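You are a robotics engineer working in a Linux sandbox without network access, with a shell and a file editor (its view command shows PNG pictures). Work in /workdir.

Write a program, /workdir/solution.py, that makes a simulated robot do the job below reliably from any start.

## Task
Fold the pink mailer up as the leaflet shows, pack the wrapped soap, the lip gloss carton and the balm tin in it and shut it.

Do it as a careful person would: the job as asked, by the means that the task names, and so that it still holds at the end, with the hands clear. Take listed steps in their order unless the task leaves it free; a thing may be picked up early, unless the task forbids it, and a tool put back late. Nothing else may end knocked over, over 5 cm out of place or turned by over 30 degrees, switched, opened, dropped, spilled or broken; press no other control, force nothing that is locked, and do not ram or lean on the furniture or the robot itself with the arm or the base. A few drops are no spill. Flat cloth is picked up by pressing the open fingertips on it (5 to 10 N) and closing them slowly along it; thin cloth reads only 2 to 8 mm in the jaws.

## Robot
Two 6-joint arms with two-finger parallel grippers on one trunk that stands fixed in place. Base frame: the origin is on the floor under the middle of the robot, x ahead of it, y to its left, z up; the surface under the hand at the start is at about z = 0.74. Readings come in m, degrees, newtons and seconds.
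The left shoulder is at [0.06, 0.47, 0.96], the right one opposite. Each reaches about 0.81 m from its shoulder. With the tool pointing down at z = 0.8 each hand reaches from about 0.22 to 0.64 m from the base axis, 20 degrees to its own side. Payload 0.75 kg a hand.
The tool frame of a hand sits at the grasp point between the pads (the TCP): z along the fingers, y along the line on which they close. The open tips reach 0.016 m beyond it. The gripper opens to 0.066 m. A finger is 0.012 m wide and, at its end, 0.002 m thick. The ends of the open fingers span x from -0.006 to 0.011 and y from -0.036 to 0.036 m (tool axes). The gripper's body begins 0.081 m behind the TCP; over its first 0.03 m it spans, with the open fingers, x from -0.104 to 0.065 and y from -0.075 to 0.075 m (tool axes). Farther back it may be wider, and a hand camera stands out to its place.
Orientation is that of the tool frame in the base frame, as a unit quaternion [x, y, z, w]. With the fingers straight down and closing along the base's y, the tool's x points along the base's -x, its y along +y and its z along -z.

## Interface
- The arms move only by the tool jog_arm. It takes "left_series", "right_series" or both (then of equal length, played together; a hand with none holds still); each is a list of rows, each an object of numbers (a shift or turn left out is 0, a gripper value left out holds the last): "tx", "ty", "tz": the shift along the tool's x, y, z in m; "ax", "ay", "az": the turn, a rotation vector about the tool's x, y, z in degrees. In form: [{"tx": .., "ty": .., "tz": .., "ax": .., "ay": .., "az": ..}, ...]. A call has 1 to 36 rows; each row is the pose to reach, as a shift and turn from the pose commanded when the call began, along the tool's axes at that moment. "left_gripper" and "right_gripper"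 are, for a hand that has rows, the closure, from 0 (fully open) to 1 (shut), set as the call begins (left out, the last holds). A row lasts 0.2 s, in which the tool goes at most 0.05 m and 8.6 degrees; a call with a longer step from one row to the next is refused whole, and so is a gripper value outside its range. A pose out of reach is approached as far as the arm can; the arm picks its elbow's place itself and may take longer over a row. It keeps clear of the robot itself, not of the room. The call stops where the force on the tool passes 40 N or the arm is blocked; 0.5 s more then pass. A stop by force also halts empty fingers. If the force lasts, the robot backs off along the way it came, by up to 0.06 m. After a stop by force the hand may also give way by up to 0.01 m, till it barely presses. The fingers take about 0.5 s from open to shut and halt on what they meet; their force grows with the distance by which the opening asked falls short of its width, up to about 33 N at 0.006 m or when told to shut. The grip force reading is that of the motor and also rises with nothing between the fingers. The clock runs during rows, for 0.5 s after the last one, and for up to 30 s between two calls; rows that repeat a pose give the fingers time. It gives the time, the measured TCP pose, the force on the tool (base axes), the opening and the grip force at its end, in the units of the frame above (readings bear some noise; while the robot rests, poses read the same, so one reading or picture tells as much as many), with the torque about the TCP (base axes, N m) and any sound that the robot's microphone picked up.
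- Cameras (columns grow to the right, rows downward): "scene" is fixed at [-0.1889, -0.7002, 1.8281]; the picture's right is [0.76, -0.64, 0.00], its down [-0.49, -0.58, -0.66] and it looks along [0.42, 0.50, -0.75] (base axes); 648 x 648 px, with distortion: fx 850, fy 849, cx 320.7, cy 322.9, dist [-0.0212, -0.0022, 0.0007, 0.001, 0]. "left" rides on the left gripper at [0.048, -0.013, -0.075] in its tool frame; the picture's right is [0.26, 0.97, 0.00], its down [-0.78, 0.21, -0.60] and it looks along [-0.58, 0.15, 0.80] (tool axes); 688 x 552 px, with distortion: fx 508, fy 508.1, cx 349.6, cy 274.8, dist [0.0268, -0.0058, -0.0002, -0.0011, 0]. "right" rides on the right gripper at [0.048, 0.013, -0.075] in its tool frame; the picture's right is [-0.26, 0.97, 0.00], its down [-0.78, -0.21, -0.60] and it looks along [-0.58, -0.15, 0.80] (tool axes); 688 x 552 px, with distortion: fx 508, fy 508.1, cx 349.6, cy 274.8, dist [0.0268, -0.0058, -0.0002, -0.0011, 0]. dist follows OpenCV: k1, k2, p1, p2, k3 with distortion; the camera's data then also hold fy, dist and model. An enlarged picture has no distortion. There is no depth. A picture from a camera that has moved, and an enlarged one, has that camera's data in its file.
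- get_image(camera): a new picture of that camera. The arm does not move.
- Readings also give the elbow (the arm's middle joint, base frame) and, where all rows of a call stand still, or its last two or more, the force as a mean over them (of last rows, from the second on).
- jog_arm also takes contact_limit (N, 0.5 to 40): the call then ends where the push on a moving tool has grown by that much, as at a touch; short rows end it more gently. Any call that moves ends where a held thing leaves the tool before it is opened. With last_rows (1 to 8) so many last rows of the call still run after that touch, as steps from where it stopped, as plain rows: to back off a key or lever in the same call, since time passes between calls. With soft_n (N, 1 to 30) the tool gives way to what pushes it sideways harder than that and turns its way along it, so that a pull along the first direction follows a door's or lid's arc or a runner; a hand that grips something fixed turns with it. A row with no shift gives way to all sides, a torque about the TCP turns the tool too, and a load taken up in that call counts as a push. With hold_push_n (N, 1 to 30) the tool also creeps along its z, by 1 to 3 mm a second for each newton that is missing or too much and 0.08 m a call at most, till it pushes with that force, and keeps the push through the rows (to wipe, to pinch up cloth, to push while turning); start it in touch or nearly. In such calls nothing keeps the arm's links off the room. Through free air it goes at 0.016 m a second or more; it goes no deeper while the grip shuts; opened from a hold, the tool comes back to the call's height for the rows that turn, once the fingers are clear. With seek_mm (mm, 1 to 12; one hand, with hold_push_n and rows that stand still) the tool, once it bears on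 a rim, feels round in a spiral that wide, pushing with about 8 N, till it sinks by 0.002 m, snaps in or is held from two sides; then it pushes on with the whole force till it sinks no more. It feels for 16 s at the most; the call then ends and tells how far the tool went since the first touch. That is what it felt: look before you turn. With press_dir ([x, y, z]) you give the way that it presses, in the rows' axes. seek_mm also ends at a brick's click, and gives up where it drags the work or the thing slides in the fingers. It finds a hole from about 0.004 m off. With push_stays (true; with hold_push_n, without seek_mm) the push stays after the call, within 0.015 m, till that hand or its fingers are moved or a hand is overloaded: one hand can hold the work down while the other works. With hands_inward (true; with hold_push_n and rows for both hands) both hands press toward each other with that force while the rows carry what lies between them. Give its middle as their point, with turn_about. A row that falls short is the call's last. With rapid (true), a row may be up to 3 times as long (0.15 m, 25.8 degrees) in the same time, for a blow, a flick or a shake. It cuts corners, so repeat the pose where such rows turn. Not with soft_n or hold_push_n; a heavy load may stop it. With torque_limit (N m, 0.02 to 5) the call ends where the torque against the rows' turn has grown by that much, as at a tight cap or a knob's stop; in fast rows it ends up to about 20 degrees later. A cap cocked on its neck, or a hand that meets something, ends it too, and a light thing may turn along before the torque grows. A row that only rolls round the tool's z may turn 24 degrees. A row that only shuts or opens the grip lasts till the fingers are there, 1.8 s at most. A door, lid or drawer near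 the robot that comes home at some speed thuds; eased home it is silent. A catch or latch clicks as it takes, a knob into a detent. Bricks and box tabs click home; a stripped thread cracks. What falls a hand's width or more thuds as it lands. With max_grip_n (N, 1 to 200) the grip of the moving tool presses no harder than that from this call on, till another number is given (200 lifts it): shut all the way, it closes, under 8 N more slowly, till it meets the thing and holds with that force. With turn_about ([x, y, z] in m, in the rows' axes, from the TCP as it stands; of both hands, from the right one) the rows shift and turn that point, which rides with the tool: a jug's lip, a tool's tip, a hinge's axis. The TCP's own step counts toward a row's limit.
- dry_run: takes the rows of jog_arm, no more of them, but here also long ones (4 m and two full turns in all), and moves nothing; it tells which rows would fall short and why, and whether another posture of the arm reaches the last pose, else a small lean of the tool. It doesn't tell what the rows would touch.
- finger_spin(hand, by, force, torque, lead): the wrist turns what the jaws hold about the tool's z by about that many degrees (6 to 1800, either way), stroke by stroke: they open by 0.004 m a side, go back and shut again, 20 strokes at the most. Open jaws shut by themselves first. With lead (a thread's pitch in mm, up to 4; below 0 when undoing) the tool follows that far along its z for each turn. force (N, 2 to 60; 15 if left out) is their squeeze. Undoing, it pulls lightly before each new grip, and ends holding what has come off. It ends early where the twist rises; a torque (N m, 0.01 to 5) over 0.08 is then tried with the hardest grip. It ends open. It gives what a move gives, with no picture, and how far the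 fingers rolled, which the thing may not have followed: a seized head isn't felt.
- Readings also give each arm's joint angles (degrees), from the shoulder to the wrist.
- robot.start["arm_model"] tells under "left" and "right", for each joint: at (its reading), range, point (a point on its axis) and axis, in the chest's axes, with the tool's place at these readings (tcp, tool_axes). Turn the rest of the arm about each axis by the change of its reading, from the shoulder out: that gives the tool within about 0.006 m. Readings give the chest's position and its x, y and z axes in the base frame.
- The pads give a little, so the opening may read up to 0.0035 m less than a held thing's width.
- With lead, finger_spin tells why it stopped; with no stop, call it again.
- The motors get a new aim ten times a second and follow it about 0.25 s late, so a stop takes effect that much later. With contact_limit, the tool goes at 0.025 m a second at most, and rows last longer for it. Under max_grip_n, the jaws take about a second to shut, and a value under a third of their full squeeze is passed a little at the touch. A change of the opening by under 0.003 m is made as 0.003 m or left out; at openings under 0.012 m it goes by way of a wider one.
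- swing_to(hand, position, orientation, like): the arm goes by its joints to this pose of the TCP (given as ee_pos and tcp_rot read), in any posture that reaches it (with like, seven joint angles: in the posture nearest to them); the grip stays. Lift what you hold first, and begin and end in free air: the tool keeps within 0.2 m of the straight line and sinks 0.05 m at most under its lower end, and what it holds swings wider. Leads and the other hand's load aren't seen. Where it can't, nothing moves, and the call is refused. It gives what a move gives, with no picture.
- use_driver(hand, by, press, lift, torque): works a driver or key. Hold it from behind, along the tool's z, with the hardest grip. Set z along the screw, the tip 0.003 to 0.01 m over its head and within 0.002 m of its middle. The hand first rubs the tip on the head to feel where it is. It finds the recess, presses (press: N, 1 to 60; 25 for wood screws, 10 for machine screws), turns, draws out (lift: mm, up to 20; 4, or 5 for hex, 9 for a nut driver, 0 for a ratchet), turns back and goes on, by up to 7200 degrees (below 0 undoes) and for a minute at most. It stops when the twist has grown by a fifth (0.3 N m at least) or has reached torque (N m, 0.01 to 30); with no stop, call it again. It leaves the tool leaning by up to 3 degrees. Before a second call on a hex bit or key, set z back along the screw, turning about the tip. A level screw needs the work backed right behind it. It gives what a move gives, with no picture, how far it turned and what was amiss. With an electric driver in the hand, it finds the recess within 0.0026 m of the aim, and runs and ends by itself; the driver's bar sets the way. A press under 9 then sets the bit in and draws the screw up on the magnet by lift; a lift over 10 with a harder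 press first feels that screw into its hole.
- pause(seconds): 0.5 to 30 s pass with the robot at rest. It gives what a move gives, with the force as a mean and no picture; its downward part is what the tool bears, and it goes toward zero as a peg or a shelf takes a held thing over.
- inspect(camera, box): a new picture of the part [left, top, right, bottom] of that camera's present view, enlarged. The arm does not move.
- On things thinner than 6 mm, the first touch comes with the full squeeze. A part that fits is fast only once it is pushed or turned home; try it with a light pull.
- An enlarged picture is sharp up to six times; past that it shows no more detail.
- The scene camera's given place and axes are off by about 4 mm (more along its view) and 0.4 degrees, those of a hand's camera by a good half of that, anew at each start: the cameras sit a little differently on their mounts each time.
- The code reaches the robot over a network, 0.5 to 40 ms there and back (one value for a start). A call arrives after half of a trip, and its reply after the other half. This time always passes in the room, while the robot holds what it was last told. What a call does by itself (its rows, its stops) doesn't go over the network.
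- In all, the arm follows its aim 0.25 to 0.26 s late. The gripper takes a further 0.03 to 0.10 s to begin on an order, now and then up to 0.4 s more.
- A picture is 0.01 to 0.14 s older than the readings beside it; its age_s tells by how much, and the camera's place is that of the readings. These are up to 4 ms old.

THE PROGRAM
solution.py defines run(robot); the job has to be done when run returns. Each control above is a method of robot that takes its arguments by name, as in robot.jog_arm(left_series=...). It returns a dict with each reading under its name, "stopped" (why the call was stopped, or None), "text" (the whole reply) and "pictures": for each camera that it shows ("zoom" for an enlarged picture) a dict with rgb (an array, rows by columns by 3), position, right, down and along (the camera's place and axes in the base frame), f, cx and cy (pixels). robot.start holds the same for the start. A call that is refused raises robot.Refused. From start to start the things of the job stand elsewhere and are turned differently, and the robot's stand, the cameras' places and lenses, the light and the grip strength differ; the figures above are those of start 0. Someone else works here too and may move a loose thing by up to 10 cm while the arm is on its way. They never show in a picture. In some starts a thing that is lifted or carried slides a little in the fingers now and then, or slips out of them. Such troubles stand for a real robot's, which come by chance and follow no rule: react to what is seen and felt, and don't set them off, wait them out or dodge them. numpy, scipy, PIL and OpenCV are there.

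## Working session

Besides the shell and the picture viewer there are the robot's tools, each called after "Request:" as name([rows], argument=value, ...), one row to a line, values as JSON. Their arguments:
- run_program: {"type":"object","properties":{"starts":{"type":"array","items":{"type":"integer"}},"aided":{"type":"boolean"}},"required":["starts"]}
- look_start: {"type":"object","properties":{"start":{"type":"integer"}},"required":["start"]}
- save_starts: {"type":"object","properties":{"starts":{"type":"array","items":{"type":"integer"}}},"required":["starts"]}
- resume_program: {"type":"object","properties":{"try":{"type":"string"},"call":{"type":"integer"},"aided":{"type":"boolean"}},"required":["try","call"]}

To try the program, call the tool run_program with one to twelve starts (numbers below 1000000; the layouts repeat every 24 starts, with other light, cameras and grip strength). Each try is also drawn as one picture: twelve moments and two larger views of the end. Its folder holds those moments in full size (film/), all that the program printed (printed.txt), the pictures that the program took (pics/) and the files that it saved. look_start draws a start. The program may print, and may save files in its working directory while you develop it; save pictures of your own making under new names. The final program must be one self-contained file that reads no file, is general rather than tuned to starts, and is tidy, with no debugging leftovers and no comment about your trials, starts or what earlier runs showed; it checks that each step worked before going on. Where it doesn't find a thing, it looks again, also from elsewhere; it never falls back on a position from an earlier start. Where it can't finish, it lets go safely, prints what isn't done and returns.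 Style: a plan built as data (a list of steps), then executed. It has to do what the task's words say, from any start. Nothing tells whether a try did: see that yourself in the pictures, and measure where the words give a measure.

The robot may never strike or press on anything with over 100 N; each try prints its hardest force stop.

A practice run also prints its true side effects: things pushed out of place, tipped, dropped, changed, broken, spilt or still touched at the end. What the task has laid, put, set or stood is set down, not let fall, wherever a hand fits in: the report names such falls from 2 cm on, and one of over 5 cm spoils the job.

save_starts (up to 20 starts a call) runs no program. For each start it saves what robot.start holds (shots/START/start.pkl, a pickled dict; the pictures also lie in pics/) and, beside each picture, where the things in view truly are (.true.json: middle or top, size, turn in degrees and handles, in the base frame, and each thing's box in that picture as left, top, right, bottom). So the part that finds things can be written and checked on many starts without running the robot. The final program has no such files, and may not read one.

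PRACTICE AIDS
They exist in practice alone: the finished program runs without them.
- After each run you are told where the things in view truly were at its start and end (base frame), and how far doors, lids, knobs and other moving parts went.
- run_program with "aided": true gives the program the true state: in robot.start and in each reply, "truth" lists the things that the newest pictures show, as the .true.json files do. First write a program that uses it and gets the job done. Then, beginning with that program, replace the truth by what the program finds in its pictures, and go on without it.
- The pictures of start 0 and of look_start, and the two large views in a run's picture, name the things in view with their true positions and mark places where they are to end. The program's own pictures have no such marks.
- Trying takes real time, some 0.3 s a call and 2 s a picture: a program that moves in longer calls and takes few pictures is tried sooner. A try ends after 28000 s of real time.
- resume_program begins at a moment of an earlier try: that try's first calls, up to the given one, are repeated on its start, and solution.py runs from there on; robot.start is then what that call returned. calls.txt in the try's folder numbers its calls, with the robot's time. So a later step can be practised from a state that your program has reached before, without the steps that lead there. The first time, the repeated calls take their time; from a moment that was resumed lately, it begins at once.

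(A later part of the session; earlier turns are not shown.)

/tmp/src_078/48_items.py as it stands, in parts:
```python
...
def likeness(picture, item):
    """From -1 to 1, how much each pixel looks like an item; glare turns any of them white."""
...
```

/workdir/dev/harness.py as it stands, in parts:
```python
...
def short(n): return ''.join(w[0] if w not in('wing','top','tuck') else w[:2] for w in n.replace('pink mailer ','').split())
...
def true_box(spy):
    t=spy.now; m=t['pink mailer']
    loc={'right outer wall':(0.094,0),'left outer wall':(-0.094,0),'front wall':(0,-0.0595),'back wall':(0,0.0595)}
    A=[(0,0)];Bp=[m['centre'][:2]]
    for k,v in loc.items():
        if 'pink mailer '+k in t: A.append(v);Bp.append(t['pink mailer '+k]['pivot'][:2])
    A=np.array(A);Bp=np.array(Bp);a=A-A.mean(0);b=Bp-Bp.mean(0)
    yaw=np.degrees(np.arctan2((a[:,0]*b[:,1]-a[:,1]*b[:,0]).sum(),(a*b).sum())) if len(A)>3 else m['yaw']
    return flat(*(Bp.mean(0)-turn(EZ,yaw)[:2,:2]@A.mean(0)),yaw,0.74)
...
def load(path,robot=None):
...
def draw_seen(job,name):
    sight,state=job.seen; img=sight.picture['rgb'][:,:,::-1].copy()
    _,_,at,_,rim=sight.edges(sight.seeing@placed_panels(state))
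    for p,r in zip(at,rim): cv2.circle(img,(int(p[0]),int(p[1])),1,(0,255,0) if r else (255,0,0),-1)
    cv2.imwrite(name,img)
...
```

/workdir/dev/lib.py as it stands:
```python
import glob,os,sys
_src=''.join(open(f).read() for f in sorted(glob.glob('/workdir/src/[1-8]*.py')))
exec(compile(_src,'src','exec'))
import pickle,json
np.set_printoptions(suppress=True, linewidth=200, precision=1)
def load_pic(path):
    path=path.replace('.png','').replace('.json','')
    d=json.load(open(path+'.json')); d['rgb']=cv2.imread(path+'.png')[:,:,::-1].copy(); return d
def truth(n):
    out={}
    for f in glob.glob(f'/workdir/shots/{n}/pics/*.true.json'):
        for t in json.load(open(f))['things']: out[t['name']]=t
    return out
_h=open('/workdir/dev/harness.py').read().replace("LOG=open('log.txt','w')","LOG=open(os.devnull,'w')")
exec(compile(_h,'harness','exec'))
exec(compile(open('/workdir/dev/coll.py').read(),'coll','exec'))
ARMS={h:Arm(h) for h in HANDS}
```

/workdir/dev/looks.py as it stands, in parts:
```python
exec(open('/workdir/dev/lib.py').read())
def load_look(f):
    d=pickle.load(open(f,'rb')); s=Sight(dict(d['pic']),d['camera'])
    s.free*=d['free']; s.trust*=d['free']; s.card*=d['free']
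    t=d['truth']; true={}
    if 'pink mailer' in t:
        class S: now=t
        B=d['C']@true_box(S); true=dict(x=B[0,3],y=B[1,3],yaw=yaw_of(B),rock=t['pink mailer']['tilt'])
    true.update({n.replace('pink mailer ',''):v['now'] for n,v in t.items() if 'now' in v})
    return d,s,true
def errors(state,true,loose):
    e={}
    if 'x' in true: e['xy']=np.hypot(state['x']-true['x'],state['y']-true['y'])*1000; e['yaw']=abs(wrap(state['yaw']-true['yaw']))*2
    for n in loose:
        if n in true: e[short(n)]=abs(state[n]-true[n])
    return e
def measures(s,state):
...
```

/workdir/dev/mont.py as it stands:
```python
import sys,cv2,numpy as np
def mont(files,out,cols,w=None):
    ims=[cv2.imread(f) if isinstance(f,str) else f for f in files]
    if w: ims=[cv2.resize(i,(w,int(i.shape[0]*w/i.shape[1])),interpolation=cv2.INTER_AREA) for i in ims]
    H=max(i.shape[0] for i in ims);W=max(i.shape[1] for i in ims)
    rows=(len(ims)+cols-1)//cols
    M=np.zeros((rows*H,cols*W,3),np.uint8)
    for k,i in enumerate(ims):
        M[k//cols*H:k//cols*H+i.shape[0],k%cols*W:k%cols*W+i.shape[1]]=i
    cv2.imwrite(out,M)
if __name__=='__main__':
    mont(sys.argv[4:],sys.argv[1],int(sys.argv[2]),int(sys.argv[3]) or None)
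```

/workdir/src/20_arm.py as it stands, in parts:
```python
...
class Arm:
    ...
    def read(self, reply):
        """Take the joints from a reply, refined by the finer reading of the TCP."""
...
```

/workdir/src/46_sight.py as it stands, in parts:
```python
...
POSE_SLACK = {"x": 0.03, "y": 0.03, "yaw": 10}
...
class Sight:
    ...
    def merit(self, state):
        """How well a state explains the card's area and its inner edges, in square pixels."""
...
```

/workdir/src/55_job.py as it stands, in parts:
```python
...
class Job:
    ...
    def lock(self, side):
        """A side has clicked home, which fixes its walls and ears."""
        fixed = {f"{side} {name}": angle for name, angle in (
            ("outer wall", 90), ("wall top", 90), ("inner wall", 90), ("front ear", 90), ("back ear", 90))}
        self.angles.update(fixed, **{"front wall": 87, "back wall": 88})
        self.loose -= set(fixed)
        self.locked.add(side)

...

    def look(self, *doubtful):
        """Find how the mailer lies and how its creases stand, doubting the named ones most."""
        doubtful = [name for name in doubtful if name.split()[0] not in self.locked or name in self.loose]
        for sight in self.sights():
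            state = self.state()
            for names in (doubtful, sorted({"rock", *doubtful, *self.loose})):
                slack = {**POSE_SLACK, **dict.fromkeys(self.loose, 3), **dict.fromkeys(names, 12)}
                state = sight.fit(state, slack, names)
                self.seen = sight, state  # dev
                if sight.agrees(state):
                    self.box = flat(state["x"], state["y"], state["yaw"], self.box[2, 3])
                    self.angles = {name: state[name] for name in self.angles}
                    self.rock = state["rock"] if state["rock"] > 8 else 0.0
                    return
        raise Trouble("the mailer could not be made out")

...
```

```bash
cd /workdir; cat > /tmp/t4.py <<'EOF'
exec(open('/workdir/dev/looks.py').read())
from multiprocessing import Pool
import time
cv2.setNumThreads(1)
def fit(s,state,loose,names):
    slack={**POSE_SLACK,**dict.fromkeys(loose,3),**dict.fromkeys(names,12)}
    return s.fit(state,slack,names)
def bad(st,true,loose): return {k:round(v) for k,v in errors(st,true,loose).items() if v>(8 if k in('xy','yaw') else 12)}
def one(a):
    f,prev=a
    d,s,true=load_look(f); 
    if measures(s,d['after'])[0]>0.87 and not [k for k in bad(d['after'],true,d['loose']) if k not in('xy','lbe')]: return None
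    last=pickle.load(open(prev,'rb'))['after'] if prev else d['before']
    t0=time.time(); A=fit(s,d['before'],d['loose'],d['doubtful']); t1=time.time()
    every=sorted({'rock',*d['doubtful'],*d['loose']})
    B=fit(s,A,d['loose'],every); C=fit(s,last,d['loose'],every); t2=time.time()
    out=f"{f[14:-4].replace('/look','')} {t1-t0:.0f}s {t2-t1:.0f}s vis{measures(s,A)[4]:.2f}"
    for n,st in zip('ABC',(A,B,C)):
        m=measures(s,st); out+=f" | {n} {s.merit(st)/s.merit(A):.3f} sh{m[0]:.2f} {bad(st,true,d['loose'])}"
    print(out,flush=True)
jobs=[]
for r in sorted(glob.glob('/workdir/runs/07[678]_start*')):
    fs=sorted(glob.glob(r+'/look_*.pkl')); jobs+=list(zip(fs,[None]+fs[:-1]))
with Pool(2) as p: p.map(one,jobs,chunksize=4)
EOF
time OMP_NUM_THREADS=1 OPENBLAS_NUM_THREADS=1 python3 /tmp/t4.py | sed "s/'//g" | sort
```

```text
076_start3_0110 0s 10s vis1.00 | A 1.000 sh0.85 {} | B 1.000 sh0.84 {} | C 0.417 sh0.15 {xy: 106, yaw: 293, bw: 12, llwi: 42}
076_start3_0131 1s 10s vis1.00 | A 1.000 sh0.75 {} | B 1.033 sh0.78 {} | C 1.033 sh0.78 {rbe: 87}
076_start3_0289 2s 9s vis1.00 | A 1.000 sh0.86 {} | B 1.000 sh0.88 {} | C 1.004 sh0.87 {}
076_start3_0306 1s 7s vis1.00 | A 1.000 sh0.85 {} | B 0.999 sh0.84 {} | C 0.999 sh0.85 {}
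077_start0_0135 0s 10s vis1.00 | A 1.000 sh0.82 {} | B 1.004 sh0.82 {} | C 0.409 sh0.10 {xy: 151, yaw: 254, rfe: 26, tuf: 12, fw: 45, bw: 63, l: 76, rlwi: 27, llwi: 82}
077_start0_0156 1s 10s vis1.00 | A 1.000 sh0.73 {} | B 1.045 sh0.77 {} | C 1.042 sh0.77 {rbe: 85}
077_start1_0413 1s 6s vis1.00 | A 1.000 sh0.84 {} | B 1.015 sh0.82 {} | C 0.998 sh0.81 {tuf: 53}
077_start1_0437 1s 6s vis1.00 | A 1.000 sh0.76 {} | B 1.005 sh0.83 {xy: 22, bw: 14, l: 28, llwi: 16} | C 0.987 sh0.64 {xy: 14, bw: 25, l: 81}
077_start2_0130 1s 9s vis0.23 | A 1.000 sh0.70 {} | B 1.149 sh0.98 {} | C 1.149 sh0.98 {rfe: 86, rbe: 86}
077_start2_0222 2s 10s vis0.38 | A 1.000 sh0.86 {} | B 0.998 sh0.86 {} | C 0.826 sh0.59 {xy: 64, yaw: 16}
077_start2_0282 1s 6s vis0.59 | A 1.000 sh0.87 {} | B 1.000 sh0.87 {} | C 1.000 sh0.87 {}
077_start2_0299 1s 6s vis0.60 | A 1.000 sh0.86 {} | B 1.001 sh0.86 {} | C 1.001 sh0.86 {}
077_start2_0398 1s 6s vis0.53 | A 1.000 sh0.84 {} | B 0.992 sh0.73 {} | C 0.867 sh0.54 {xy: 73, l: 82}
077_start4_0327 0s 6s vis1.00 | A 1.000 sh0.84 {} | B 1.000 sh0.84 {} | C 0.674 sh0.05 {xy: 9, yaw: 51, l: 13, rlwi: 27}
077_start4_0345 0s 6s vis1.00 | A 1.000 sh0.86 {} | B 1.000 sh0.86 {} | C 1.000 sh0.85 {}
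077_start4_0365 0s 6s vis1.00 | A 1.000 sh0.86 {} | B 1.001 sh0.87 {} | C 1.008 sh0.86 {}
077_start4_0395 1s 6s vis1.00 | A 1.000 sh0.84 {} | B 1.003 sh0.82 {} | C 1.003 sh0.82 {}
077_start5_0112 1s 9s vis1.00 | A 1.000 sh0.86 {xy: 22} | B 1.003 sh0.79 {xy: 22} | C 0.644 sh0.31 {xy: 73, tuf: 18, lbe: 36, fw: 30, bw: 60, l: 12, llwi: 12}
077_start5_0148 0s 9s vis0.95 | A 1.000 sh0.83 {} | B 1.009 sh0.82 {rbe: 39} | C 0.463 sh0.21 {xy: 173, yaw: 296, fw: 36, l: 18, rlwi: 22}
077_start5_0438 1s 6s vis0.99 | A 1.000 sh0.66 {} | B 1.003 sh0.72 {} | C 0.971 sh0.55 {bw: 27, l: 83}
077_start6_0115 1s 10s vis1.00 | A 1.000 sh0.72 {} | B 1.013 sh0.78 {llwi: 74} | C 0.961 sh0.55 {bw: 23, llwi: 72}
077_start6_0134 1s 10s vis1.00 | A 1.000 sh0.76 {lbe: 15} | B 1.020 sh0.88 {llwi: 15} | C 1.020 sh0.89 {llwi: 15}
077_start6_0148 0s 10s vis1.00 | A 1.000 sh0.65 {tuf: 16} | B 1.005 sh0.66 {} | C 0.639 sh0.19 {xy: 31, yaw: 339, bw: 31, l: 13, rlwi: 94}
077_start6_0173 1s 9s vis1.00 | A 1.000 sh0.70 {tuf: 18} | B 1.040 sh0.72 {tuf: 99} | C 1.026 sh0.85 {rbe: 89}
077_start6_0187 0s 9s vis1.00 | A 1.000 sh0.76 {tuf: 15} | B 1.014 sh0.78 {tuf: 17, llwi: 27} | C 0.738 sh0.52 {yaw: 359, lbe: 70, fw: 46, bw: 54, llwi: 97}
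077_start6_0214 1s 8s vis1.00 | A 1.000 sh0.79 {tuf: 14} | B 1.003 sh0.80 {tuf: 17, llwi: 12} | C 0.995 sh0.80 {tuf: 17, lbe: 15, llwi: 14}
077_start6_0235 1s 9s vis1.00 | A 1.000 sh0.76 {} | B 1.000 sh0.76 {} | C 0.998 sh0.69 {llwi: 46}
077_start6_0362 1s 6s vis1.00 | A 1.000 sh0.80 {} | B 1.015 sh0.85 {xy: 11} | C 1.015 sh0.85 {xy: 10}
077_start6_0375 0s 6s vis1.00 | A 1.000 sh0.83 {} | B 1.002 sh0.82 {} | C 0.516 sh0.24 {xy: 37, yaw: 54, rlwi: 115}
077_start6_0397 0s 5s vis1.00 | A 1.000 sh0.86 {} | B 1.004 sh0.88 {} | C 1.005 sh0.88 {}
077_start6_0411 0s 6s vis1.00 | A 1.000 sh0.84 {} | B 1.003 sh0.85 {} | C 1.003 sh0.85 {}
077_start6_0425 0s 6s vis1.00 | A 1.000 sh0.82 {} | B 1.004 sh0.80 {} | C 1.004 sh0.80 {}
077_start6_0448 0s 6s vis1.00 | A 1.000 sh0.82 {} | B 1.004 sh0.83 {} | C 1.003 sh0.83 {}
077_start6_0470 0s 6s vis1.00 | A 1.000 sh0.85 {} | B 1.004 sh0.84 {} | C 1.004 sh0.84 {}
077_start6_0486 1s 6s vis1.00 | A 1.000 sh0.81 {} | B 1.003 sh0.83 {} | C 1.006 sh0.83 {}
077_start6_0514 1s 6s vis1.00 | A 1.000 sh0.81 {} | B 1.032 sh0.79 {} | C 1.031 sh0.68 {llwi: 15}
078_start10_0444 1s 6s vis1.00 | A 1.000 sh0.82 {tuf: 36} | B 0.998 sh0.92 {tuf: 27} | C 0.995 sh0.94 {tuf: 28}
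078_start11_0101 1s 8s vis0.90 | A 1.000 sh0.74 {xy: 14} | B 1.004 sh0.73 {xy: 15, fw: 24} | C 0.725 sh0.50 {xy: 18, lbe: 18, fw: 89, bw: 53, l: 19, llwi: 15}
078_start11_0158 1s 8s vis0.54 | A 1.000 sh0.62 {} | B 1.190 sh0.87 {rbe: 43, rlwi: 25} | C 1.218 sh0.88 {rbe: 87}
078_start11_0159 1s 9s vis0.53 | A 1.000 sh0.90 {rbe: 42, rlwi: 25} | B 1.003 sh0.90 {rbe: 38, rlwi: 25} | C 1.002 sh0.90 {rbe: 39, rlwi: 25}
078_start11_0174 1s 9s vis0.51 | A 1.000 sh0.79 {rlwi: 22} | B 1.003 sh0.84 {rlwi: 13} | C 1.004 sh0.84 {rbe: 61}
078_start11_0184 0s 10s vis0.70 | A 1.000 sh0.85 {lbe: 15} | B 1.029 sh0.98 {} | C 0.704 sh0.44 {xy: 16, yaw: 352, lbe: 15, bw: 58}
078_start11_0427 1s 6s vis0.51 | A 1.000 sh0.86 {} | B 1.021 sh0.82 {l: 16} | C 0.990 sh0.72 {tuf: 35, l: 15}
078_start11_0451 1s 6s vis0.18 | A 1.000 sh0.99 {l: 65} | B 1.015 sh0.99 {l: 80, llwi: 14} | C 0.991 sh0.87 {bw: 30, l: 79, llwi: 31}
078_start12_0055 2s 9s vis0.73 | A 1.000 sh0.98 {} | B 1.000 sh0.98 {} | C 1.000 sh0.98 {}
078_start12_0061 2s 10s vis0.73 | A 1.000 sh0.99 {} | B 1.000 sh0.99 {} | C 1.000 sh0.99 {}
078_start12_0067 2s 10s vis0.73 | A 1.000 sh0.99 {} | B 1.000 sh0.98 {} | C 1.000 sh0.98 {}
078_start12_0073 2s 10s vis0.73 | A 1.000 sh0.99 {} | B 1.000 sh0.99 {} | C 0.999 sh0.99 {}
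078_start12_0079 2s 10s vis0.74 | A 1.000 sh0.98 {} | B 1.000 sh0.99 {} | C 1.000 sh0.99 {}
078_start13_0131 1s 10s vis1.00 | A 1.000 sh0.76 {} | B 1.107 sh0.96 {} | C 1.107 sh0.96 {}
078_start13_0461 1s 7s vis1.00 | A 1.000 sh0.83 {} | B 1.005 sh0.83 {} | C 0.948 sh0.65 {bw: 22, l: 81, llwi: 16}
078_start14_0132 1s 10s vis1.00 | A 1.000 sh0.76 {} | B 1.094 sh0.98 {} | C 1.094 sh0.98 {}
078_start16_0135 0s 10s vis1.00 | A 1.000 sh0.74 {} | B 1.004 sh0.75 {} | C 0.524 sh0.14 {xy: 93, yaw: 298, tuf: 15, bw: 18, rbe: 19}
078_start16_0156 1s 10s vis1.00 | A 1.000 sh0.70 {} | B 1.041 sh0.92 {} | C 1.039 sh0.93 {tuf: 13}
078_start16_0438 1s 7s vis1.00 | A 1.000 sh0.86 {} | B 1.006 sh0.84 {llwi: 13} | C 0.969 sh0.63 {bw: 17, l: 75, llwi: 19}
078_start18_0113 0s 10s vis1.00 | A 1.000 sh0.77 {} | B 1.000 sh0.77 {} | C 0.340 sh0.14 {xy: 111, yaw: 275, rlwi: 24}
078_start18_0134 1s 10s vis1.00 | A 1.000 sh0.70 {} | B 1.043 sh0.87 {tuf: 14} | C 1.033 sh0.82 {rbe: 86}
078_start18_0144 0s 10s vis1.00 | A 1.000 sh0.85 {} | B 1.001 sh0.85 {} | C 0.771 sh0.64 {yaw: 359, fw: 42, bw: 43, l: 24, llwi: 27}
078_start7_0157 1s 10s vis1.00 | A 1.000 sh0.64 {lbe: 18} | B 1.044 sh0.91 {tuf: 14, lbe: 18, rlwi: 56, llwi: 23} | C 1.048 sh0.86 {rlwi: 13}
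078_start7_0168 0s 10s vis1.00 | A 1.000 sh0.78 {rlwi: 54, llwi: 22} | B 1.039 sh0.99 {} | C 0.838 sh0.73 {yaw: 360, rfe: 75, tuf: 12, fw: 38, rlwi: 114, llwi: 36}
078_start7_0191 1s 10s vis1.00 | A 1.000 sh0.83 {rlwi: 53, llwi: 19} | B 1.032 sh0.98 {} | C 1.024 sh0.99 {lfe: 92}
078_start7_0208 1s 10s vis1.00 | A 1.000 sh0.89 {rlwi: 53} | B 1.024 sh0.99 {} | C 1.024 sh0.99 {}
078_start7_0294 2s 9s vis1.00 | A 1.000 sh0.80 {} | B 1.060 sh0.92 {} | C 1.059 sh0.92 {}
078_start7_0311 1s 7s vis1.00 | A 1.000 sh0.85 {} | B 1.059 sh0.94 {} | C 1.059 sh0.94 {}
078_start7_0441 1s 6s vis0.74 | A 1.000 sh0.15 {xy: 57, yaw: 37, tuf: 45, l: 37} | B 1.340 sh0.75 {xy: 8, tuf: 12, rlwi: 32} | C 1.395 sh0.87 {}
078_start7_0442 2s 7s vis0.65 | A 1.000 sh0.92 {rlwi: 32} | B 1.000 sh0.91 {rlwi: 32} | C 1.000 sh0.91 {rlwi: 32}
078_start7_0464 1s 6s vis0.41 | A 1.000 sh0.59 {xy: 99, yaw: 71, tuf: 25, l: 62} | B 1.026 sh0.73 {xy: 96, yaw: 72, tuf: 25, l: 94} | C 1.587 sh0.97 {}
078_start8_0133 1s 10s vis1.00 | A 1.000 sh0.80 {} | B 1.022 sh0.89 {} | C 1.005 sh0.77 {rbe: 92}
078_start8_0396 1s 7s vis1.00 | A 1.000 sh0.85 {} | B 1.005 sh0.81 {} | C 0.982 sh0.71 {tuf: 44, l: 14}
078_start8_0421 1s 7s vis1.00 | A 1.000 sh0.50 {xy: 75, tuf: 41, l: 98} | B 1.382 sh0.67 {xy: 60, tuf: 38, bw: 20, l: 114} | C 1.388 sh0.96 {xy: 9}
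078_start8_0423 2s 7s vis1.00 | A 1.000 sh0.67 {xy: 60, tuf: 35, bw: 20, l: 114} | B 0.982 sh0.72 {xy: 55, tuf: 37, bw: 34, l: 131, llwi: 12} | C 0.987 sh0.73 {xy: 55, tuf: 42, bw: 32, l: 128, llwi: 12}
078_start8_0432 2s 7s vis1.00 | A 1.000 sh0.67 {xy: 60, tuf: 32, bw: 21, l: 114} | B 0.995 sh0.74 {xy: 55, tuf: 37, bw: 34, l: 130, llwi: 12} | C 0.995 sh0.73 {xy: 55, tuf: 37, bw: 36, l: 132, llwi: 13}
078_start8_0441 2s 7s vis1.00 | A 1.000 sh0.66 {xy: 60, tuf: 32, bw: 21, l: 114} | B 0.989 sh0.75 {xy: 56, tuf: 39, bw: 27, l: 122, llwi: 13} | C 0.991 sh0.75 {xy: 56, tuf: 42, bw: 27, l: 123, llwi: 13}
078_start8_0450 2s 7s vis1.00 | A 1.000 sh0.65 {xy: 60, tuf: 32, bw: 20, l: 113} | B 0.991 sh0.74 {xy: 56, tuf: 39, bw: 27, l: 122, llwi: 13} | C 0.994 sh0.74 {xy: 56, tuf: 43, bw: 27, l: 123, llwi: 13}
078_start8_0459 2s 7s vis1.00 | A 1.000 sh0.67 {xy: 60, tuf: 32, bw: 20, l: 113} | B 0.964 sh0.63 {xy: 55, tuf: 35, bw: 30, l: 129} | C 0.976 sh0.74 {xy: 57, tuf: 41, bw: 23, l: 119, llwi: 13}
078_start9_0135 0s 10s vis1.00 | A 1.000 sh0.85 {} | B 1.010 sh0.85 {tuf: 20, rbe: 25} | C 0.257 sh0.21 {xy: 156, yaw: 305, fw: 21, rlwi: 18}
real	5m52.466s
user	11m32.064s
sys	0m3.174s
```

```bash
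cd /workdir; cat > /tmp/t5.py <<'EOF'
exec(open('/workdir/dev/looks.py').read())
def fit(s,state,loose,names):
    slack={**POSE_SLACK,**dict.fromkeys(loose,3),**dict.fromkeys(names,12)}
    return s.fit(state,slack,names)
class J: pass
for k,f in enumerate(['078_start13/look_0131','078_start7/look_0157','078_start7/look_0294','077_start6/look_0148']):
    d,s,true=load_look('/workdir/runs/'+f+'.pkl')
    A=fit(s,d['before'],d['loose'],d['doubtful']); B=fit(s,A,d['loose'],sorted({'rock',*d['doubtful'],*d['loose']}))
    print(f,{short(n):(round(A[n]),round(B[n]),true.get(n)) for n in A if abs(A[n]-B[n])>4})
    for t,st in (('A',A),('B',B)):
        J.seen=s,st; draw_seen(J,f'/tmp/ab_{k}{t}.jpg')
EOF
python3 /tmp/t5.py; python3 dev/mont.py /tmp/m.png 4 480 /tmp/ab_[0-3]A.jpg /tmp/ab_[0-3]B.jpg
```

```text
078_start13/look_0131 {}
078_start7/look_0157 {'bw': (79, 72, 73.5), 'tuf': (-1, 14, 0.1), 'llwi': (18, -4, 19.4), 'rlwi': (5, 57, 1.3)}
078_start7/look_0294 {'lwto': (71, 61, 80.9), 'liw': (92, 102, 98.3), 'rlwi': (55, 4, None)}
077_start6/look_0148 {'tuf': (16, 2, 0.6), 'lbe': (12, 0, None)}
```

View /tmp/m.png

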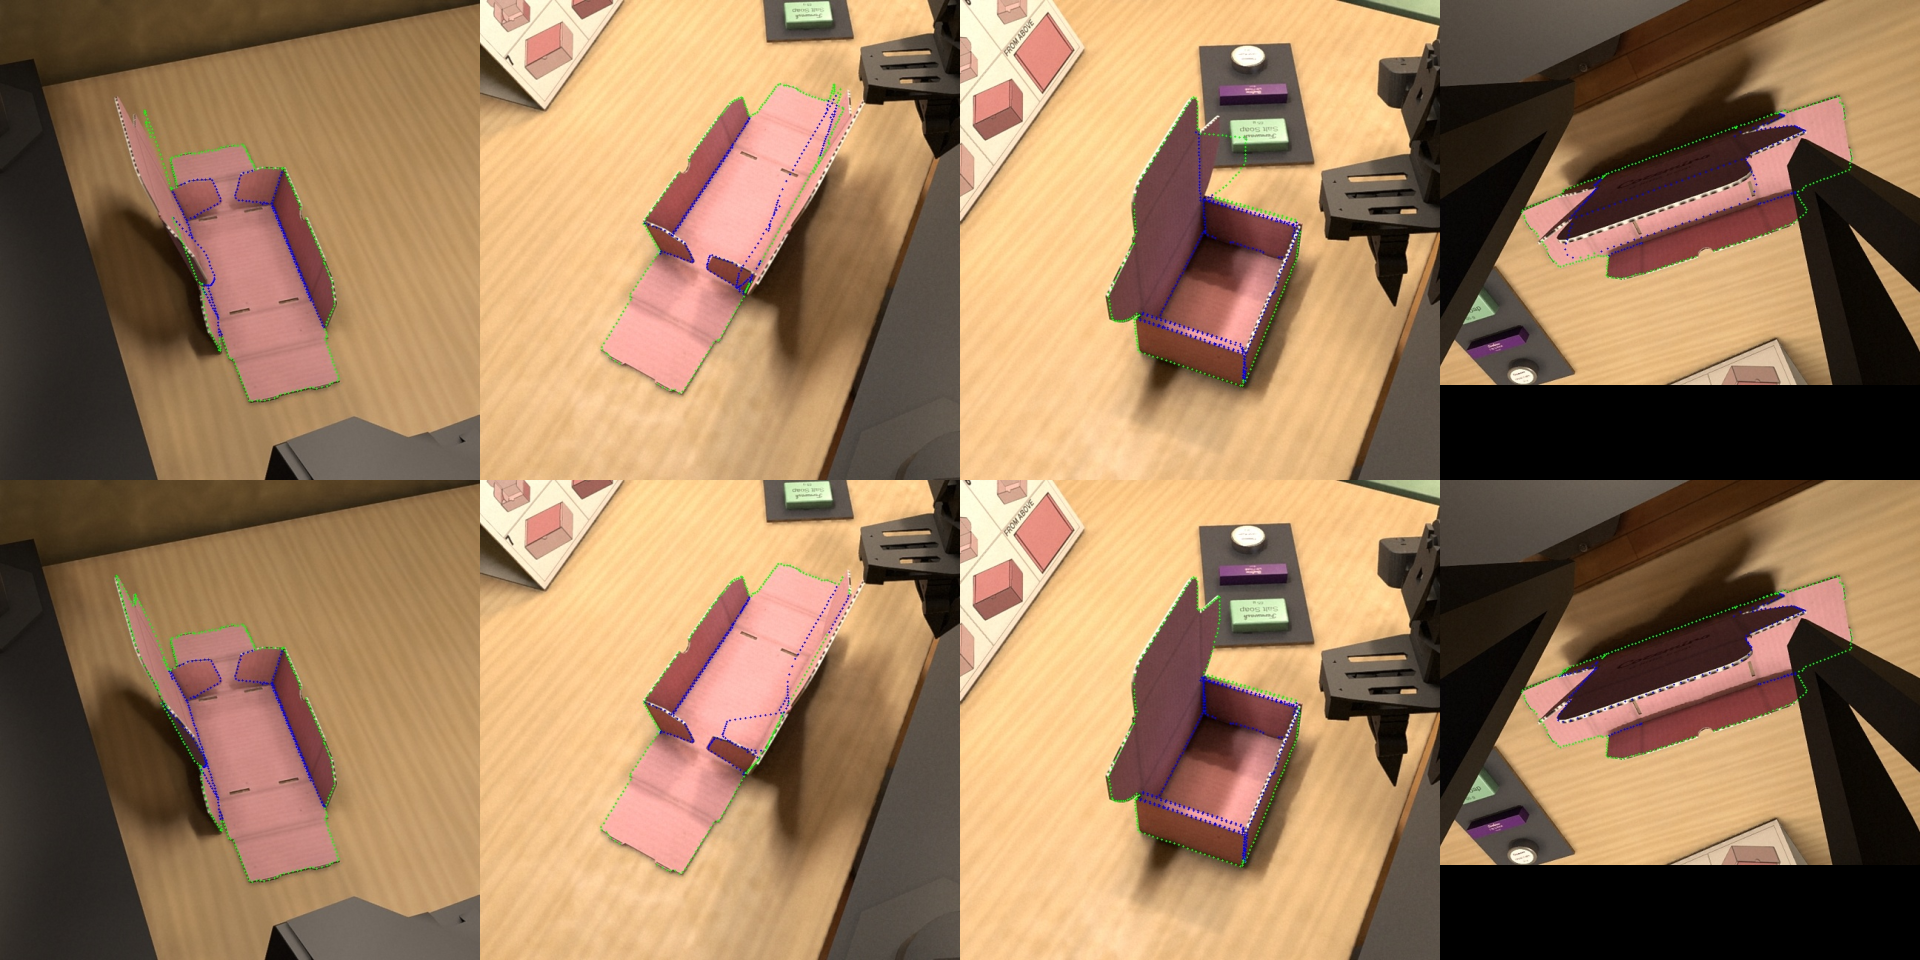

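```bash
cd /workdir; grep -h TROUBLE runs/07[678]_start*/log.txt | sed 's/^#[0-9]* //' | cut -c1-70 | sed 's/ l:m.*//' | sort | uniq -c | sort -rn; cat > /tmp/t6.py <<'EOF'
exec(open('/workdir/dev/lib.py').read())
for r in sorted(glob.glob('/workdir/runs/07[678]_start*')):
    out=[]
    for f in sorted(glob.glob(r+'/look_*.pkl')):
        d=pickle.load(open(f,'rb')); t={n.replace('pink mailer ',''):v['now'] for n,v in d['truth'].items() if 'now' in v}
        db=[short(x) for x in d['doubtful']]
        if db in(['bw'],['rfe','rbe'],['lfe','lbe']) or (db==['llwi'] and 60<d['after']['back wall'] and d['after']['left outer wall']<30):
            out.append(f"{db[0]}: bw{d['after']['back wall']:.0f}/{t.get('back wall',-1):.0f} fw{d['after']['front wall']:.0f}/{t.get('front wall',-1):.0f}"+(f" w{d['after']['left lid wing']:.0f}/{t.get('left lid wing',-99):.0f}" if db[0] in('llwi','lfe') else ''))
    print(r[14:],' | '.join(out))
EOF
python3 /tmp/t6.py
```

```text
      8 TROUBLE the carton is no longer where it was
      5 TROUBLE the left hand was stopped on its way
      5 TROUBLE the left hand has no hold of the tuck flap
      3 TROUBLE something is in the right hand's way
      3 TROUBLE shut lid did not come out right
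      2 TROUBLE lift flap did not come out right
      1 TROUBLE the tin is no longer where it was
      1 TROUBLE the mailer was moved
      1 TROUBLE fold ears did not come out right
076_start3 bw: bw83/84 fw82/-1 | rfe: bw75/74 fw73/74 | lfe: bw73/74 fw69/72 w18/19 | llwi: bw83/83 fw72/72 w-6/-5
077_start0 bw: bw81/83 fw82/82 | rfe: bw76/74 fw74/75 | lfe: bw73/72 fw73/73 w35/37 | llwi: bw83/84 fw73/73 w-5/-4
077_start1 bw: bw82/83 fw82/81 | rfe: bw77/75 fw74/74 | lfe: bw73/73 fw71/72 w28/29 | llwi: bw84/84 fw72/72 w-4/-4
077_start2 bw: bw82/81 fw81/-1 | rfe: bw78/72 fw74/75 | lfe: bw70/-1 fw74/73 w20/18 | llwi: bw81/82 fw74/73 w-2/-4
077_start4 bw: bw81/82 fw87/-1 | rfe: bw82/73 fw74/75 | lfe: bw82/73 fw74/75 w18/-99 | lfe: bw71/72 fw73/73 w20/18 | llwi: bw81/82 fw73/73 w-5/-5
077_start5 bw: bw80/81 fw83/-1 | rfe: bw76/73 fw74/75 | lfe: bw71/71 fw74/73 w22/22 | llwi: bw82/82 fw74/73 w-4/-4
077_start6 bw: bw80/80 fw82/-1 | rfe: bw77/71 fw74/75 | lfe: bw69/70 fw75/73 w22/19 | llwi: bw80/81 fw75/73 w-4/-4
078_start10 bw: bw84/84 fw81/82 | rfe: bw75/74 fw75/75 | lfe: bw73/-1 fw73/73 w20/19 | llwi: bw83/84 fw73/73 w-3/-4
078_start11 bw: bw79/82 fw82/-1 | rfe: bw65/73 fw74/74 | rfe: bw65/73 fw74/74 | rfe: bw65/70 fw74/74 | lfe: bw68/70 fw73/72 w19/18 | llwi: bw82/82 fw73/72 w-5/-4
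078_start12 
078_start13 bw: bw83/84 fw81/-1 | rfe: bw76/74 fw73/74 | lfe: bw74/74 fw71/71 w19/19 | llwi: bw85/84 fw71/71 w-4/-4
078_start14 bw: bw81/81 fw82/-1 | rfe: bw73/72 fw74/74 | lfe: bw72/72 fw72/72 w19/18 | llwi: bw83/83 fw72/72 w-4/-4
078_start15 bw: bw81/81 fw82/-1 | rfe: bw71/71 fw74/75 | lfe: bw70/70 fw71/72 w19/18 | llwi: bw81/82 fw71/72 w0/-5
078_start16 bw: bw81/82 fw81/-1 | rfe: bw80/73 fw75/75 | lfe: bw71/72 fw75/73 w18/18 | llwi: bw82/82 fw75/73 w-5/-5
078_start17 bw: bw80/81 fw82/-1 | rfe: bw72/72 fw74/74 | lfe: bw70/70 fw73/73 w18/18 | llwi: bw82/82 fw72/73 w-4/-4
078_start18 bw: bw82/82 fw81/-1 | rfe: bw80/74 fw73/74 | lfe: bw71/72 fw75/72 w18/18 | llwi: bw83/83 fw75/72 w-5/-4
078_start7 bw: bw84/82 fw81/81 | rfe: bw72/74 fw74/-1 | lfe: bw72/-1 fw74/73 w0/19 | llwi: bw83/-1 fw74/73 w-3/-4
078_start8 bw: bw82/83 fw82/82 | rfe: bw78/75 fw75/75 | lfe: bw74/74 fw73/73 w18/17 | llwi: bw83/84 fw73/73 w-5/-5
078_start9 bw: bw80/82 fw82/-1 | rfe: bw73/72 fw73/74 | lfe: bw71/71 fw73/73 w18/18 | llwi: bw83/83 fw73/73 w-4/-4
```

```bash
cd /workdir; grep TROUBLE runs/07[678]_start*/log.txt | sed 's/^runs.//; s/.log.txt//' | cut -c1-150; grep -h "close\|found" runs/07[78]_start*/log.txt | awk '{print $2,$3,$4}' | grep close | sort | awk '{a[$2]=a[$2]" "$3} END{for(k in a) print k,a[k]}'
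```

```text
076_start3:#352 TROUBLE the carton is no longer where it was l:m[-1 -0 -3] op40 r:m[ 0 -0 -0] op66 box(-2,-1,-0,z0,t0) 
076_start3:#359 TROUBLE the carton is no longer where it was l:m[-1 -0 -3] op40 r:m[ 0 -1 -1] op66 box(-2,-1,-0,z0,t0) 
077_start0:#383 TROUBLE the tin is no longer where it was l:m[-1  1  2] op40 r:m[0 1 1] op66 box(-1,-1,0,z0,t0) 
077_start4:#133 TROUBLE the mailer was moved l:m[1 3 0] op40 r:m[-1  1  1] op0 box(1,-9,-3,z0,t0) 
077_start5:#72 TROUBLE lift flap did not come out right l:m[ 1  2 -0] op66 r:m[ 1 -3  1] op66 box(-1,-0,1,z1,t0) 
077_start6:#403 TROUBLE something is in the right hand's way l:m[-0  0 -1] op66 r:m[ 4  1 10] op66 box(-1,0,-0,z0,t0) 
077_start6:#417 TROUBLE something is in the right hand's way l:m[-0  1 -1] op66 r:m[ 5  2 11] op65 box(-1,0,-0,z0,t0) 
078_start10:#444 TROUBLE shut lid did not come out right l:m[-0 -1 -0] op66 r:m[ 0 -1  2] op66 box(-2,2,0,z0,t0) 
078_start11:#158 TROUBLE fold ears did not come out right l:m[-1  1 -0] op0 r:m[ 0 -0 -0] op0 box(2,0,1,z1,t0) 
078_start12:#54 TROUBLE lift flap did not come out right l:m[1 1 1] op66 r:m[-0 -3  0] op66 box(-0,0,0,z1,t0) 
078_start12:#57 TROUBLE the left hand was stopped on its way l:m[-0 -0 -0] op66 r:m[-0 -3  1] op66 box(0,-0,0,z1,t0) 
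078_start12:#63 TROUBLE the left hand was stopped on its way l:m[-0  0  0] op66 r:m[-0 -3  1] op66 box(-0,-1,0,z1,t0) 
078_start12:#69 TROUBLE the left hand was stopped on its way l:m[-0 -0 -0] op66 r:m[-0 -3  1] op66 box(-0,-0,0,z1,t0) 
078_start12:#75 TROUBLE the left hand was stopped on its way l:m[-0 -0 -0] op66 r:m[-0 -3  2] op66 box(-0,-0,0,z1,t0) 
078_start12:#81 TROUBLE the left hand was stopped on its way l:m[-0 -0 -0] op66 r:m[-0 -3  2] op66 box(-0,-1,0,z1,t0) 
078_start7:#441 TROUBLE shut lid did not come out right l:m[ 1 -1 -0] op66 r:m[ 0 -2  2] op66 box(-8,1,-0,z0,t0) 
078_start8:#421 TROUBLE shut lid did not come out right l:m[-0 -0 -1] op66 r:m[-0 -1  2] op66 box(3,-60,0,z0,t0) 
078_start8:#427 TROUBLE the left hand has no hold of the tuck flap l:m[ 1 -0  1] op0 r:m[-0 -1  2] op66 box(4,-60,0,z0,t0) liw=85
078_start8:#436 TROUBLE the left hand has no hold of the tuck flap l:m[ 0 -0 -0] op0 r:m[-0 -1  2] op66 box(4,-59,0,z0,t0) 
078_start8:#445 TROUBLE the left hand has no hold of the tuck flap l:m[2 1 1] op0 r:m[-0 -1  2] op66 box(4,-59,0,z0,t0) 
078_start8:#454 TROUBLE the left hand has no hold of the tuck flap l:m[ 3 -1  2] op0 r:m[-0 -1  2] op66 box(3,-60,0,z0,t0) 
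078_start8:#463 TROUBLE the left hand has no hold of the tuck flap l:m[ 1 -0  1] op0 r:m[-0 -1  2] op66 box(3,-60,-0,z0,t0) 
078_start9:#302 TROUBLE something is in the right hand's way l:m[1 2 5] op26 r:m[-4  2 17] op40 box(2,-2,0,z0,t0) 
078_start9:#376 TROUBLE the carton is no longer where it was l:m[ 0 -0  3] op40 r:m[-0  0  0] op66 box(0,-1,-0,z0,t0) 
078_start9:#385 TROUBLE the carton is no longer where it was l:m[ 0 -1  4] op40 r:m[ 0 -0  1] op66 box(0,-1,-0,z0,t0) 
078_start9:#394 TROUBLE the carton is no longer where it was l:m[ 0 -0  4] op40 r:m[-1 -0 -0] op66 box(0,-1,-0,z0,t0) 
078_start9:#403 TROUBLE the carton is no longer where it was l:m[ 0 -1  4] op40 r:m[-0  0  0] op66 box(0,-1,-0,z0,t0) 
078_start9:#412 TROUBLE the carton is no longer where it was l:m[ 0 -1  4] op40 r:m[-0 -0  0] op66 box(0,-1,-0,z0,t0) 
078_start9:#421 TROUBLE the carton is no longer where it was l:m[ 0 -1  5] op40 r:m[-0 -1  0] op66 box(0,-1,-0,z0,t0) 
tin  0.41 0.61 0.62 0.77 0.78 0.79 0.79 0.80 0.83 0.84 0.84 0.84 0.86 0.86 0.86 0.86 0.87 0.87 0.88 0.88 0.89 0.89 0.89 0.89 0.90 0.90 0.90 0.90 0.91 0.92 0.93 0.93 0.93 0.93
carton  0.46 0.47 0.47 0.47 0.47 0.50 0.61 0.62 0.64 0.64 0.65 0.66 0.66 0.66 0.67 0.67 0.67 0.68 0.68 0.68 0.68 0.69 0.71 0.71 0.71 0.72 0.72 0.72 0.72 0.74 0.74 0.75 0.78 0.78 0.79 0.79 0.80 0.80 0.80 0.80 0.81 0.81 0.82 0.82 0.82 0.82 0.82 0.85
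soap  0.65 0.65 0.66 0.66 0.67 0.68 0.68 0.69 0.69 0.69 0.70 0.70 0.71 0.71 0.72 0.72 0.73 0.73 0.74 0.76 0.77 0.77 0.78 0.78 0.78 0.79 0.79 0.79 0.79 0.80 0.80 0.81 0.81 0.82 0.83 0.84
```

```bash
cd /workdir; grep -B6 -A6 "something is in the right" runs/077_start6/log.txt | cut -c1-170 | head -50; grep -B4 -A4 "tin is no longer" runs/077_start0/log.txt | cut -c1-170; ls runs/078_start9/pics | grep png | awk -F_ '$1>=370 && $1<=376'; ls runs/077_start0/pics | grep png | awk -F_ '$1>=378 && $1<=384';  ls runs/077_start6/pics | grep png | awk -F_ '$1>=396 && $1<=404'
```

```text
#397 LOOK 0.86 6s at(369,95,-27) err(-0,0,-0.2) rock 0/0 liw=90/99 lwto=90/80
#397 pack done l:m[ 1  0 -0] op66 r:m[-0 -1 -1] op66 box(-1,0,-0,z0,t0) 
CK 10 397
#398 found carton [  87.6  519.8 -170.2   90. ] l:m[ 1  0 -0] op66 r:m[-0 -1 -1] op66 box(-1,0,-0,z0,t0) 
#400 close carton 0.82 517 -169 86 l:m[ 0  0 -1] op66 r:m[0 1 0] op66 box(-1,0,-0,z0,t0) 
#402 close carton 0.82 544 -159 86 l:m[-0  0 -1] op66 r:m[-0  0  1] op66 box(-1,0,-0,z0,t0) 
#403 TROUBLE something is in the right hand's way l:m[-0  0 -1] op66 r:m[ 4  1 10] op66 box(-1,0,-0,z0,t0) 
#411 LOOK 0.84 6s at(370,95,-27) err(-1,0,-0.2) rock 0/0 liw=90/99 lwto=90/80
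#412 found carton [  86.1  546.  -155.7   90. ] l:m[ 1  1 -0] op66 r:m[-1 -2 -0] op66 box(-1,0,-0,z0,t0) 
#414 close carton 0.80 546 -159 88 l:m[ 0  1 -1] op66 r:m[-2  1  1] op66 box(-1,0,-0,z0,t0) 
#416 close carton 0.68 546 -159 88 l:m[-0  1 -1] op66 r:m[0 1 1] op66 box(-1,0,-0,z0,t0) 
#417 TROUBLE something is in the right hand's way l:m[-0  1 -1] op66 r:m[ 5  2 11] op65 box(-1,0,-0,z0,t0) 
#425 LOOK 0.82 6s at(369,95,-27) err(-0,1,-0.2) rock 0/0 liw=90/99 lwto=90/80
#426 found carton [  85.6  546.  -155.7   90. ] l:m[1 1 1] op66 r:m[-1 -2 -1] op66 box(-1,1,-0,z0,t0) 
#428 close carton 0.81 546 -159 88 l:m[1 1 0] op66 r:m[-1  0 -0] op66 box(-1,1,-0,z0,t0) 
#430 close carton 0.67 545 -160 88 l:m[0 1 0] op66 r:m[-0  2  1] op66 box(-1,1,-0,z0,t0) 
#434 gripped l:m[0 1 0] op66 r:m[ 1  2 -0] op21 box(-1,1,-0,z0,t0) 
#437 lowered l:m[0 2 1] op66 r:m[2 2 5] op21 box(-2,1,-0,z0,t0) 
#377 found tin [ 54.3 656.4   1.3   0. ] l:m[-1  0  2] op40 r:m[ 2  0 -1] op66 box(-1,-1,0,z0,t0) 
#379 found tin [  91.2  371.5 -257.4    0. ] l:m[-1  0  2] op40 r:m[ 0  0 -1] op66 box(-1,-1,0,z0,t0) 
#381 close tin 0.92 367 -254 345 l:m[-1  1  2] op40 r:m[-0  1 -0] op66 box(-1,-1,0,z0,t0) 
#383 close tin 0.41 342 -284 345 l:m[-1  1  2] op40 r:m[0 1 1] op66 box(-1,-1,0,z0,t0) 
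#383 TROUBLE the tin is no longer where it was l:m[-1  1  2] op40 r:m[0 1 1] op66 box(-1,-1,0,z0,t0) 
#387 LOOK 0.89 0s at(359,102,-27) err(-0,-1,0.0) rock 0/0 l=-6/-1 liw=90/99 lwto=90/80 tuf=6/0
#388 found tin [ 54.3 656.4   1.3   0. ] l:m[-1  0  2] op40 r:m[ 1  0 -1] op66 box(-1,-1,0,z0,t0) 
#390 found tin [  90.5  339.5 -295.2    0. ] l:m[-1  0  2] op40 r:m[-1 -0  1] op66 box(-1,-1,0,z0,t0) 
#392 close tin 0.91 337 -294 345 l:m[-1  0  2] op40 r:m[0 1 0] op66 box(-1,-1,0,z0,t0) 
370_zoom.png
372_zoom.png
379_zoom.png
381_zoom.png
```

```bash
cd /workdir; ls runs/078_start9/pics | grep png | tail -30 | tr '\n' ' '; ls runs/078_start9 | tr '\n' ' '; sed -n '/#36[0-9]/,/#377/p' runs/078_start9/log.txt | cut -c1-140
```

```text
403_right.png 408_right.png 411_right.png 413_right.png 418_right.png 420_zoom.png 421_zoom.png 423_right.png 425_right.png 429_zoom.png 430_zoom.png 432_right.png 435_right.png 439_zoom.png 440_zoom.png 442_right.png 444_right.png 448_zoom.png 449_zoom.png 451_right.png 453_right.png 457_zoom.png 458_zoom.png 460_right.png 462_right.png 466_zoom.png 467_zoom.png 469_right.png 471_right.png 475_scene.png calls.txt ck_0.pkl ck_1.pkl ck_10.pkl ck_2.pkl ck_3.pkl ck_4.pkl ck_5.pkl ck_6.pkl ck_7.pkl ck_8.pkl ck_9.pkl film film.png held_soap_down_364.pkl held_soap_gripped_359.pkl held_soap_over_362.pkl log.txt look_0060.pkl look_0079.pkl look_0099.pkl look_0110.pkl look_0125.pkl look_0135.pkl look_0156.pkl look_0166.pkl look_0189.pkl look_0206.pkl look_0250.pkl look_0301.pkl look_0306.pkl look_0323.pkl look_0340.pkl look_0349.pkl look_0371.pkl look_0380.pkl look_0389.pkl look_0398.pkl look_0407.pkl look_0416.pkl packed_369.pkl pics printed.txt seen_0060.jpg seen_0079.jpg seen_0099.jpg seen_0110.jpg seen_0125.jpg seen_0135.jpg seen_0156.jpg seen_0166.jpg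 seen_0189.jpg seen_0206.jpg seen_0250.jpg seen_0301.jpg seen_0306.jpg seen_0323.jpg seen_0340.jpg seen_0349.jpg seen_0371.jpg seen_0380.jpg seen_0389.jpg seen_0398.jpg seen_0407.jpg seen_0416.jpg solution.py #362 HELD soap over 0.63 [-7.  2.] true [ 7.  0. 12.] 21 op47 [0. 0. 2.]
#364 HELD soap down 0.42 [-11.  -3.] true [ 6. -0. 10.] 16 op48 [1. 3. 5.]
#365 lowered l:m[ 1 -0  3] op40 r:m[0 3 6] op47 box(0,-1,-0,z0,t0) 
#369 PACKED ['soap'] soap[-24.   5.  12.]-1/0
#371 LOOK 0.93 1s at(367,97,-27) err(0,-1,-0.4) rock 0/0 liw=90/99 lwto=90/80
#371 pack done l:m[ 0 -0  3] op40 r:m[0 1 0] op66 box(0,-1,-0,z0,t0) 
CK 10 371
#372 found carton [  86.5  374.4 -324.3   54. ] l:m[ 0 -0  3] op40 r:m[0 1 0] op66 box(0,-1,-0,z0,t0) 
#374 close carton 0.72 374 -323 52 l:m[ 0 -0  3] op40 r:m[-0 -0 -0] op66 box(0,-1,-0,z0,t0) 
#376 close carton 0.46 373 -323 50 l:m[ 0 -0  3] op40 r:m[-0  0  0] op66 box(0,-1,-0,z0,t0) 
#376 TROUBLE the carton is no longer where it was l:m[ 0 -0  3] op40 r:m[-0  0  0] op66 box(0,-1,-0,z0,t0) 
#380 LOOK 0.94 1s at(367,96,-27) err(0,-1,-0.4) rock 0/0 liw=90/99 lwto=90/80
#381 found carton [  86.7  374.4 -324.3   54. ] l:m[ 0 -0  4] op40 r:m[1 1 0] op66 box(0,-1,-0,z0,t0) 
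#383 close carton 0.72 373 -323 52 l:m[ 0 -1  4] op40 r:m[-0 -0 -1] op66 box(0,-1,-0,z0,t0) 
#385 close carton 0.47 374 -323 50 l:m[ 0 -1  4] op40 r:m[ 0 -0  1] op66 box(0,-1,-0,z0,t0) 
#385 TROUBLE the carton is no longer where it was l:m[ 0 -1  4] op40 r:m[ 0 -0  1] op66 box(0,-1,-0,z0,t0) 
#389 LOOK 0.94 1s at(367,97,-27) err(0,-1,-0.4) rock 0/0 liw=90/99 lwto=90/80
#390 found carton [  86.7  374.4 -324.3   54. ] l:m[ 0 -0  4] op40 r:m[ 1  0 -0] op66 box(0,-1,-0,z0,t0) 
#392 close carton 0.72 373 -323 52 l:m[ 0 -0  4] op40 r:m[-0 -1 -1] op66 box(0,-1,-0,z0,t0) 
#394 close carton 0.47 373 -323 52 l:m[ 0 -0  4] op40 r:m[-1 -0 -0] op66 box(0,-1,-0,z0,t0) 
#394 TROUBLE the carton is no longer where it was l:m[ 0 -0  4] op40 r:m[-1 -0 -0] op66 box(0,-1,-0,z0,t0) 
#398 LOOK 0.93 0s at(367,97,-27) err(0,-1,-0.4) rock 0/0 liw=90/99 lwto=90/80
#399 found carton [  86.7  374.4 -324.3   54. ] l:m[ 0 -1  4] op40 r:m[ 0  1 -1] op66 box(0,-1,-0,z0,t0) 
#401 close carton 0.71 373 -324 52 l:m[ 0 -1  4] op40 r:m[0 0 0] op66 box(0,-1,-0,z0,t0) 
#403 close carton 0.47 373 -324 52 l:m[ 0 -1  4] op40 r:m[-0  0  0] op66 box(0,-1,-0,z0,t0) 
#403 TROUBLE the carton is no longer where it was l:m[ 0 -1  4] op40 r:m[-0  0  0] op66 box(0,-1,-0,z0,t0) 
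#407 LOOK 0.92 1s at(367,97,-27) err(0,-1,-0.5) rock 0/0 liw=90/99 lwto=90/80
#408 found carton [  86.7  374.4 -324.3   54. ] l:m[ 0 -1  4] op40 r:m[-0  0 -1] op66 box(0,-1,-0,z0,t0) 
#410 close carton 0.71 373 -323 52 l:m[ 0 -1  4] op40 r:m[ 1 -1 -0] op66 box(0,-1,-0,z0,t0) 
#412 close carton 0.47 374 -323 50 l:m[ 0 -1  4] op40 r:m[-0 -0  0] op66 box(0,-1,-0,z0,t0) 
#412 TROUBLE the carton is no longer where it was l:m[ 0 -1  4] op40 r:m[-0 -0  0] op66 box(0,-1,-0,z0,t0) 
#416 LOOK 0.93 1s at(367,97,-27) err(0,-1,-0.5) rock 0/0 liw=90/99 lwto=90/80
#417 found carton [  86.6  374.4 -324.3   54. ] l:m[ 0 -1  4] op40 r:m[ 0  0 -1] op66 box(0,-1,-0,z0,t0) 
#419 close carton 0.71 373 -324 52 l:m[ 0 -1  5] op40 r:m[ 0 -0 -0] op66 box(0,-1,-0,z0,t0) 
#421 close carton 0.50 376 -321 50 l:m[ 0 -1  5] op40 r:m[-0 -1  0] op66 box(0,-1,-0,z0,t0) 
#421 TROUBLE the carton is no longer where it was l:m[ 0 -1  5] op40 r:m[-0 -1  0] op66 box(0,-1,-0,z0,t0) 
GAVE UP 10 pack the lip gloss carton 421 it failed again and again
soap [-24.   6.  12.] 89 0
carton [ 200. -367.   15.] 80 0
tin [ 279. -382.   14.] 80 0
#425 end ([0.37, 0.098, 0.741], -27.0, 0) bw=89 l=-1 lbe=90 liw=99 llwi=88 low=90 lwto=80 rlwi=94 tuf=1
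```

```bash
cd /workdir; cat > /tmp/t7.py <<'EOF'
exec(open('/workdir/dev/lib.py').read())
p=load_pic('/workdir/runs/078_start9/pics/471_right.png'); l=likeness(p,'carton')
cv2.imwrite('/tmp/m.png',np.hstack([p['rgb'][:,:,::-1],cv2.cvtColor(((l+1)*127).astype(np.uint8),cv2.COLOR_GRAY2BGR)]))
EOF
python3 /tmp/t7.py
```

```text
(no output)
```

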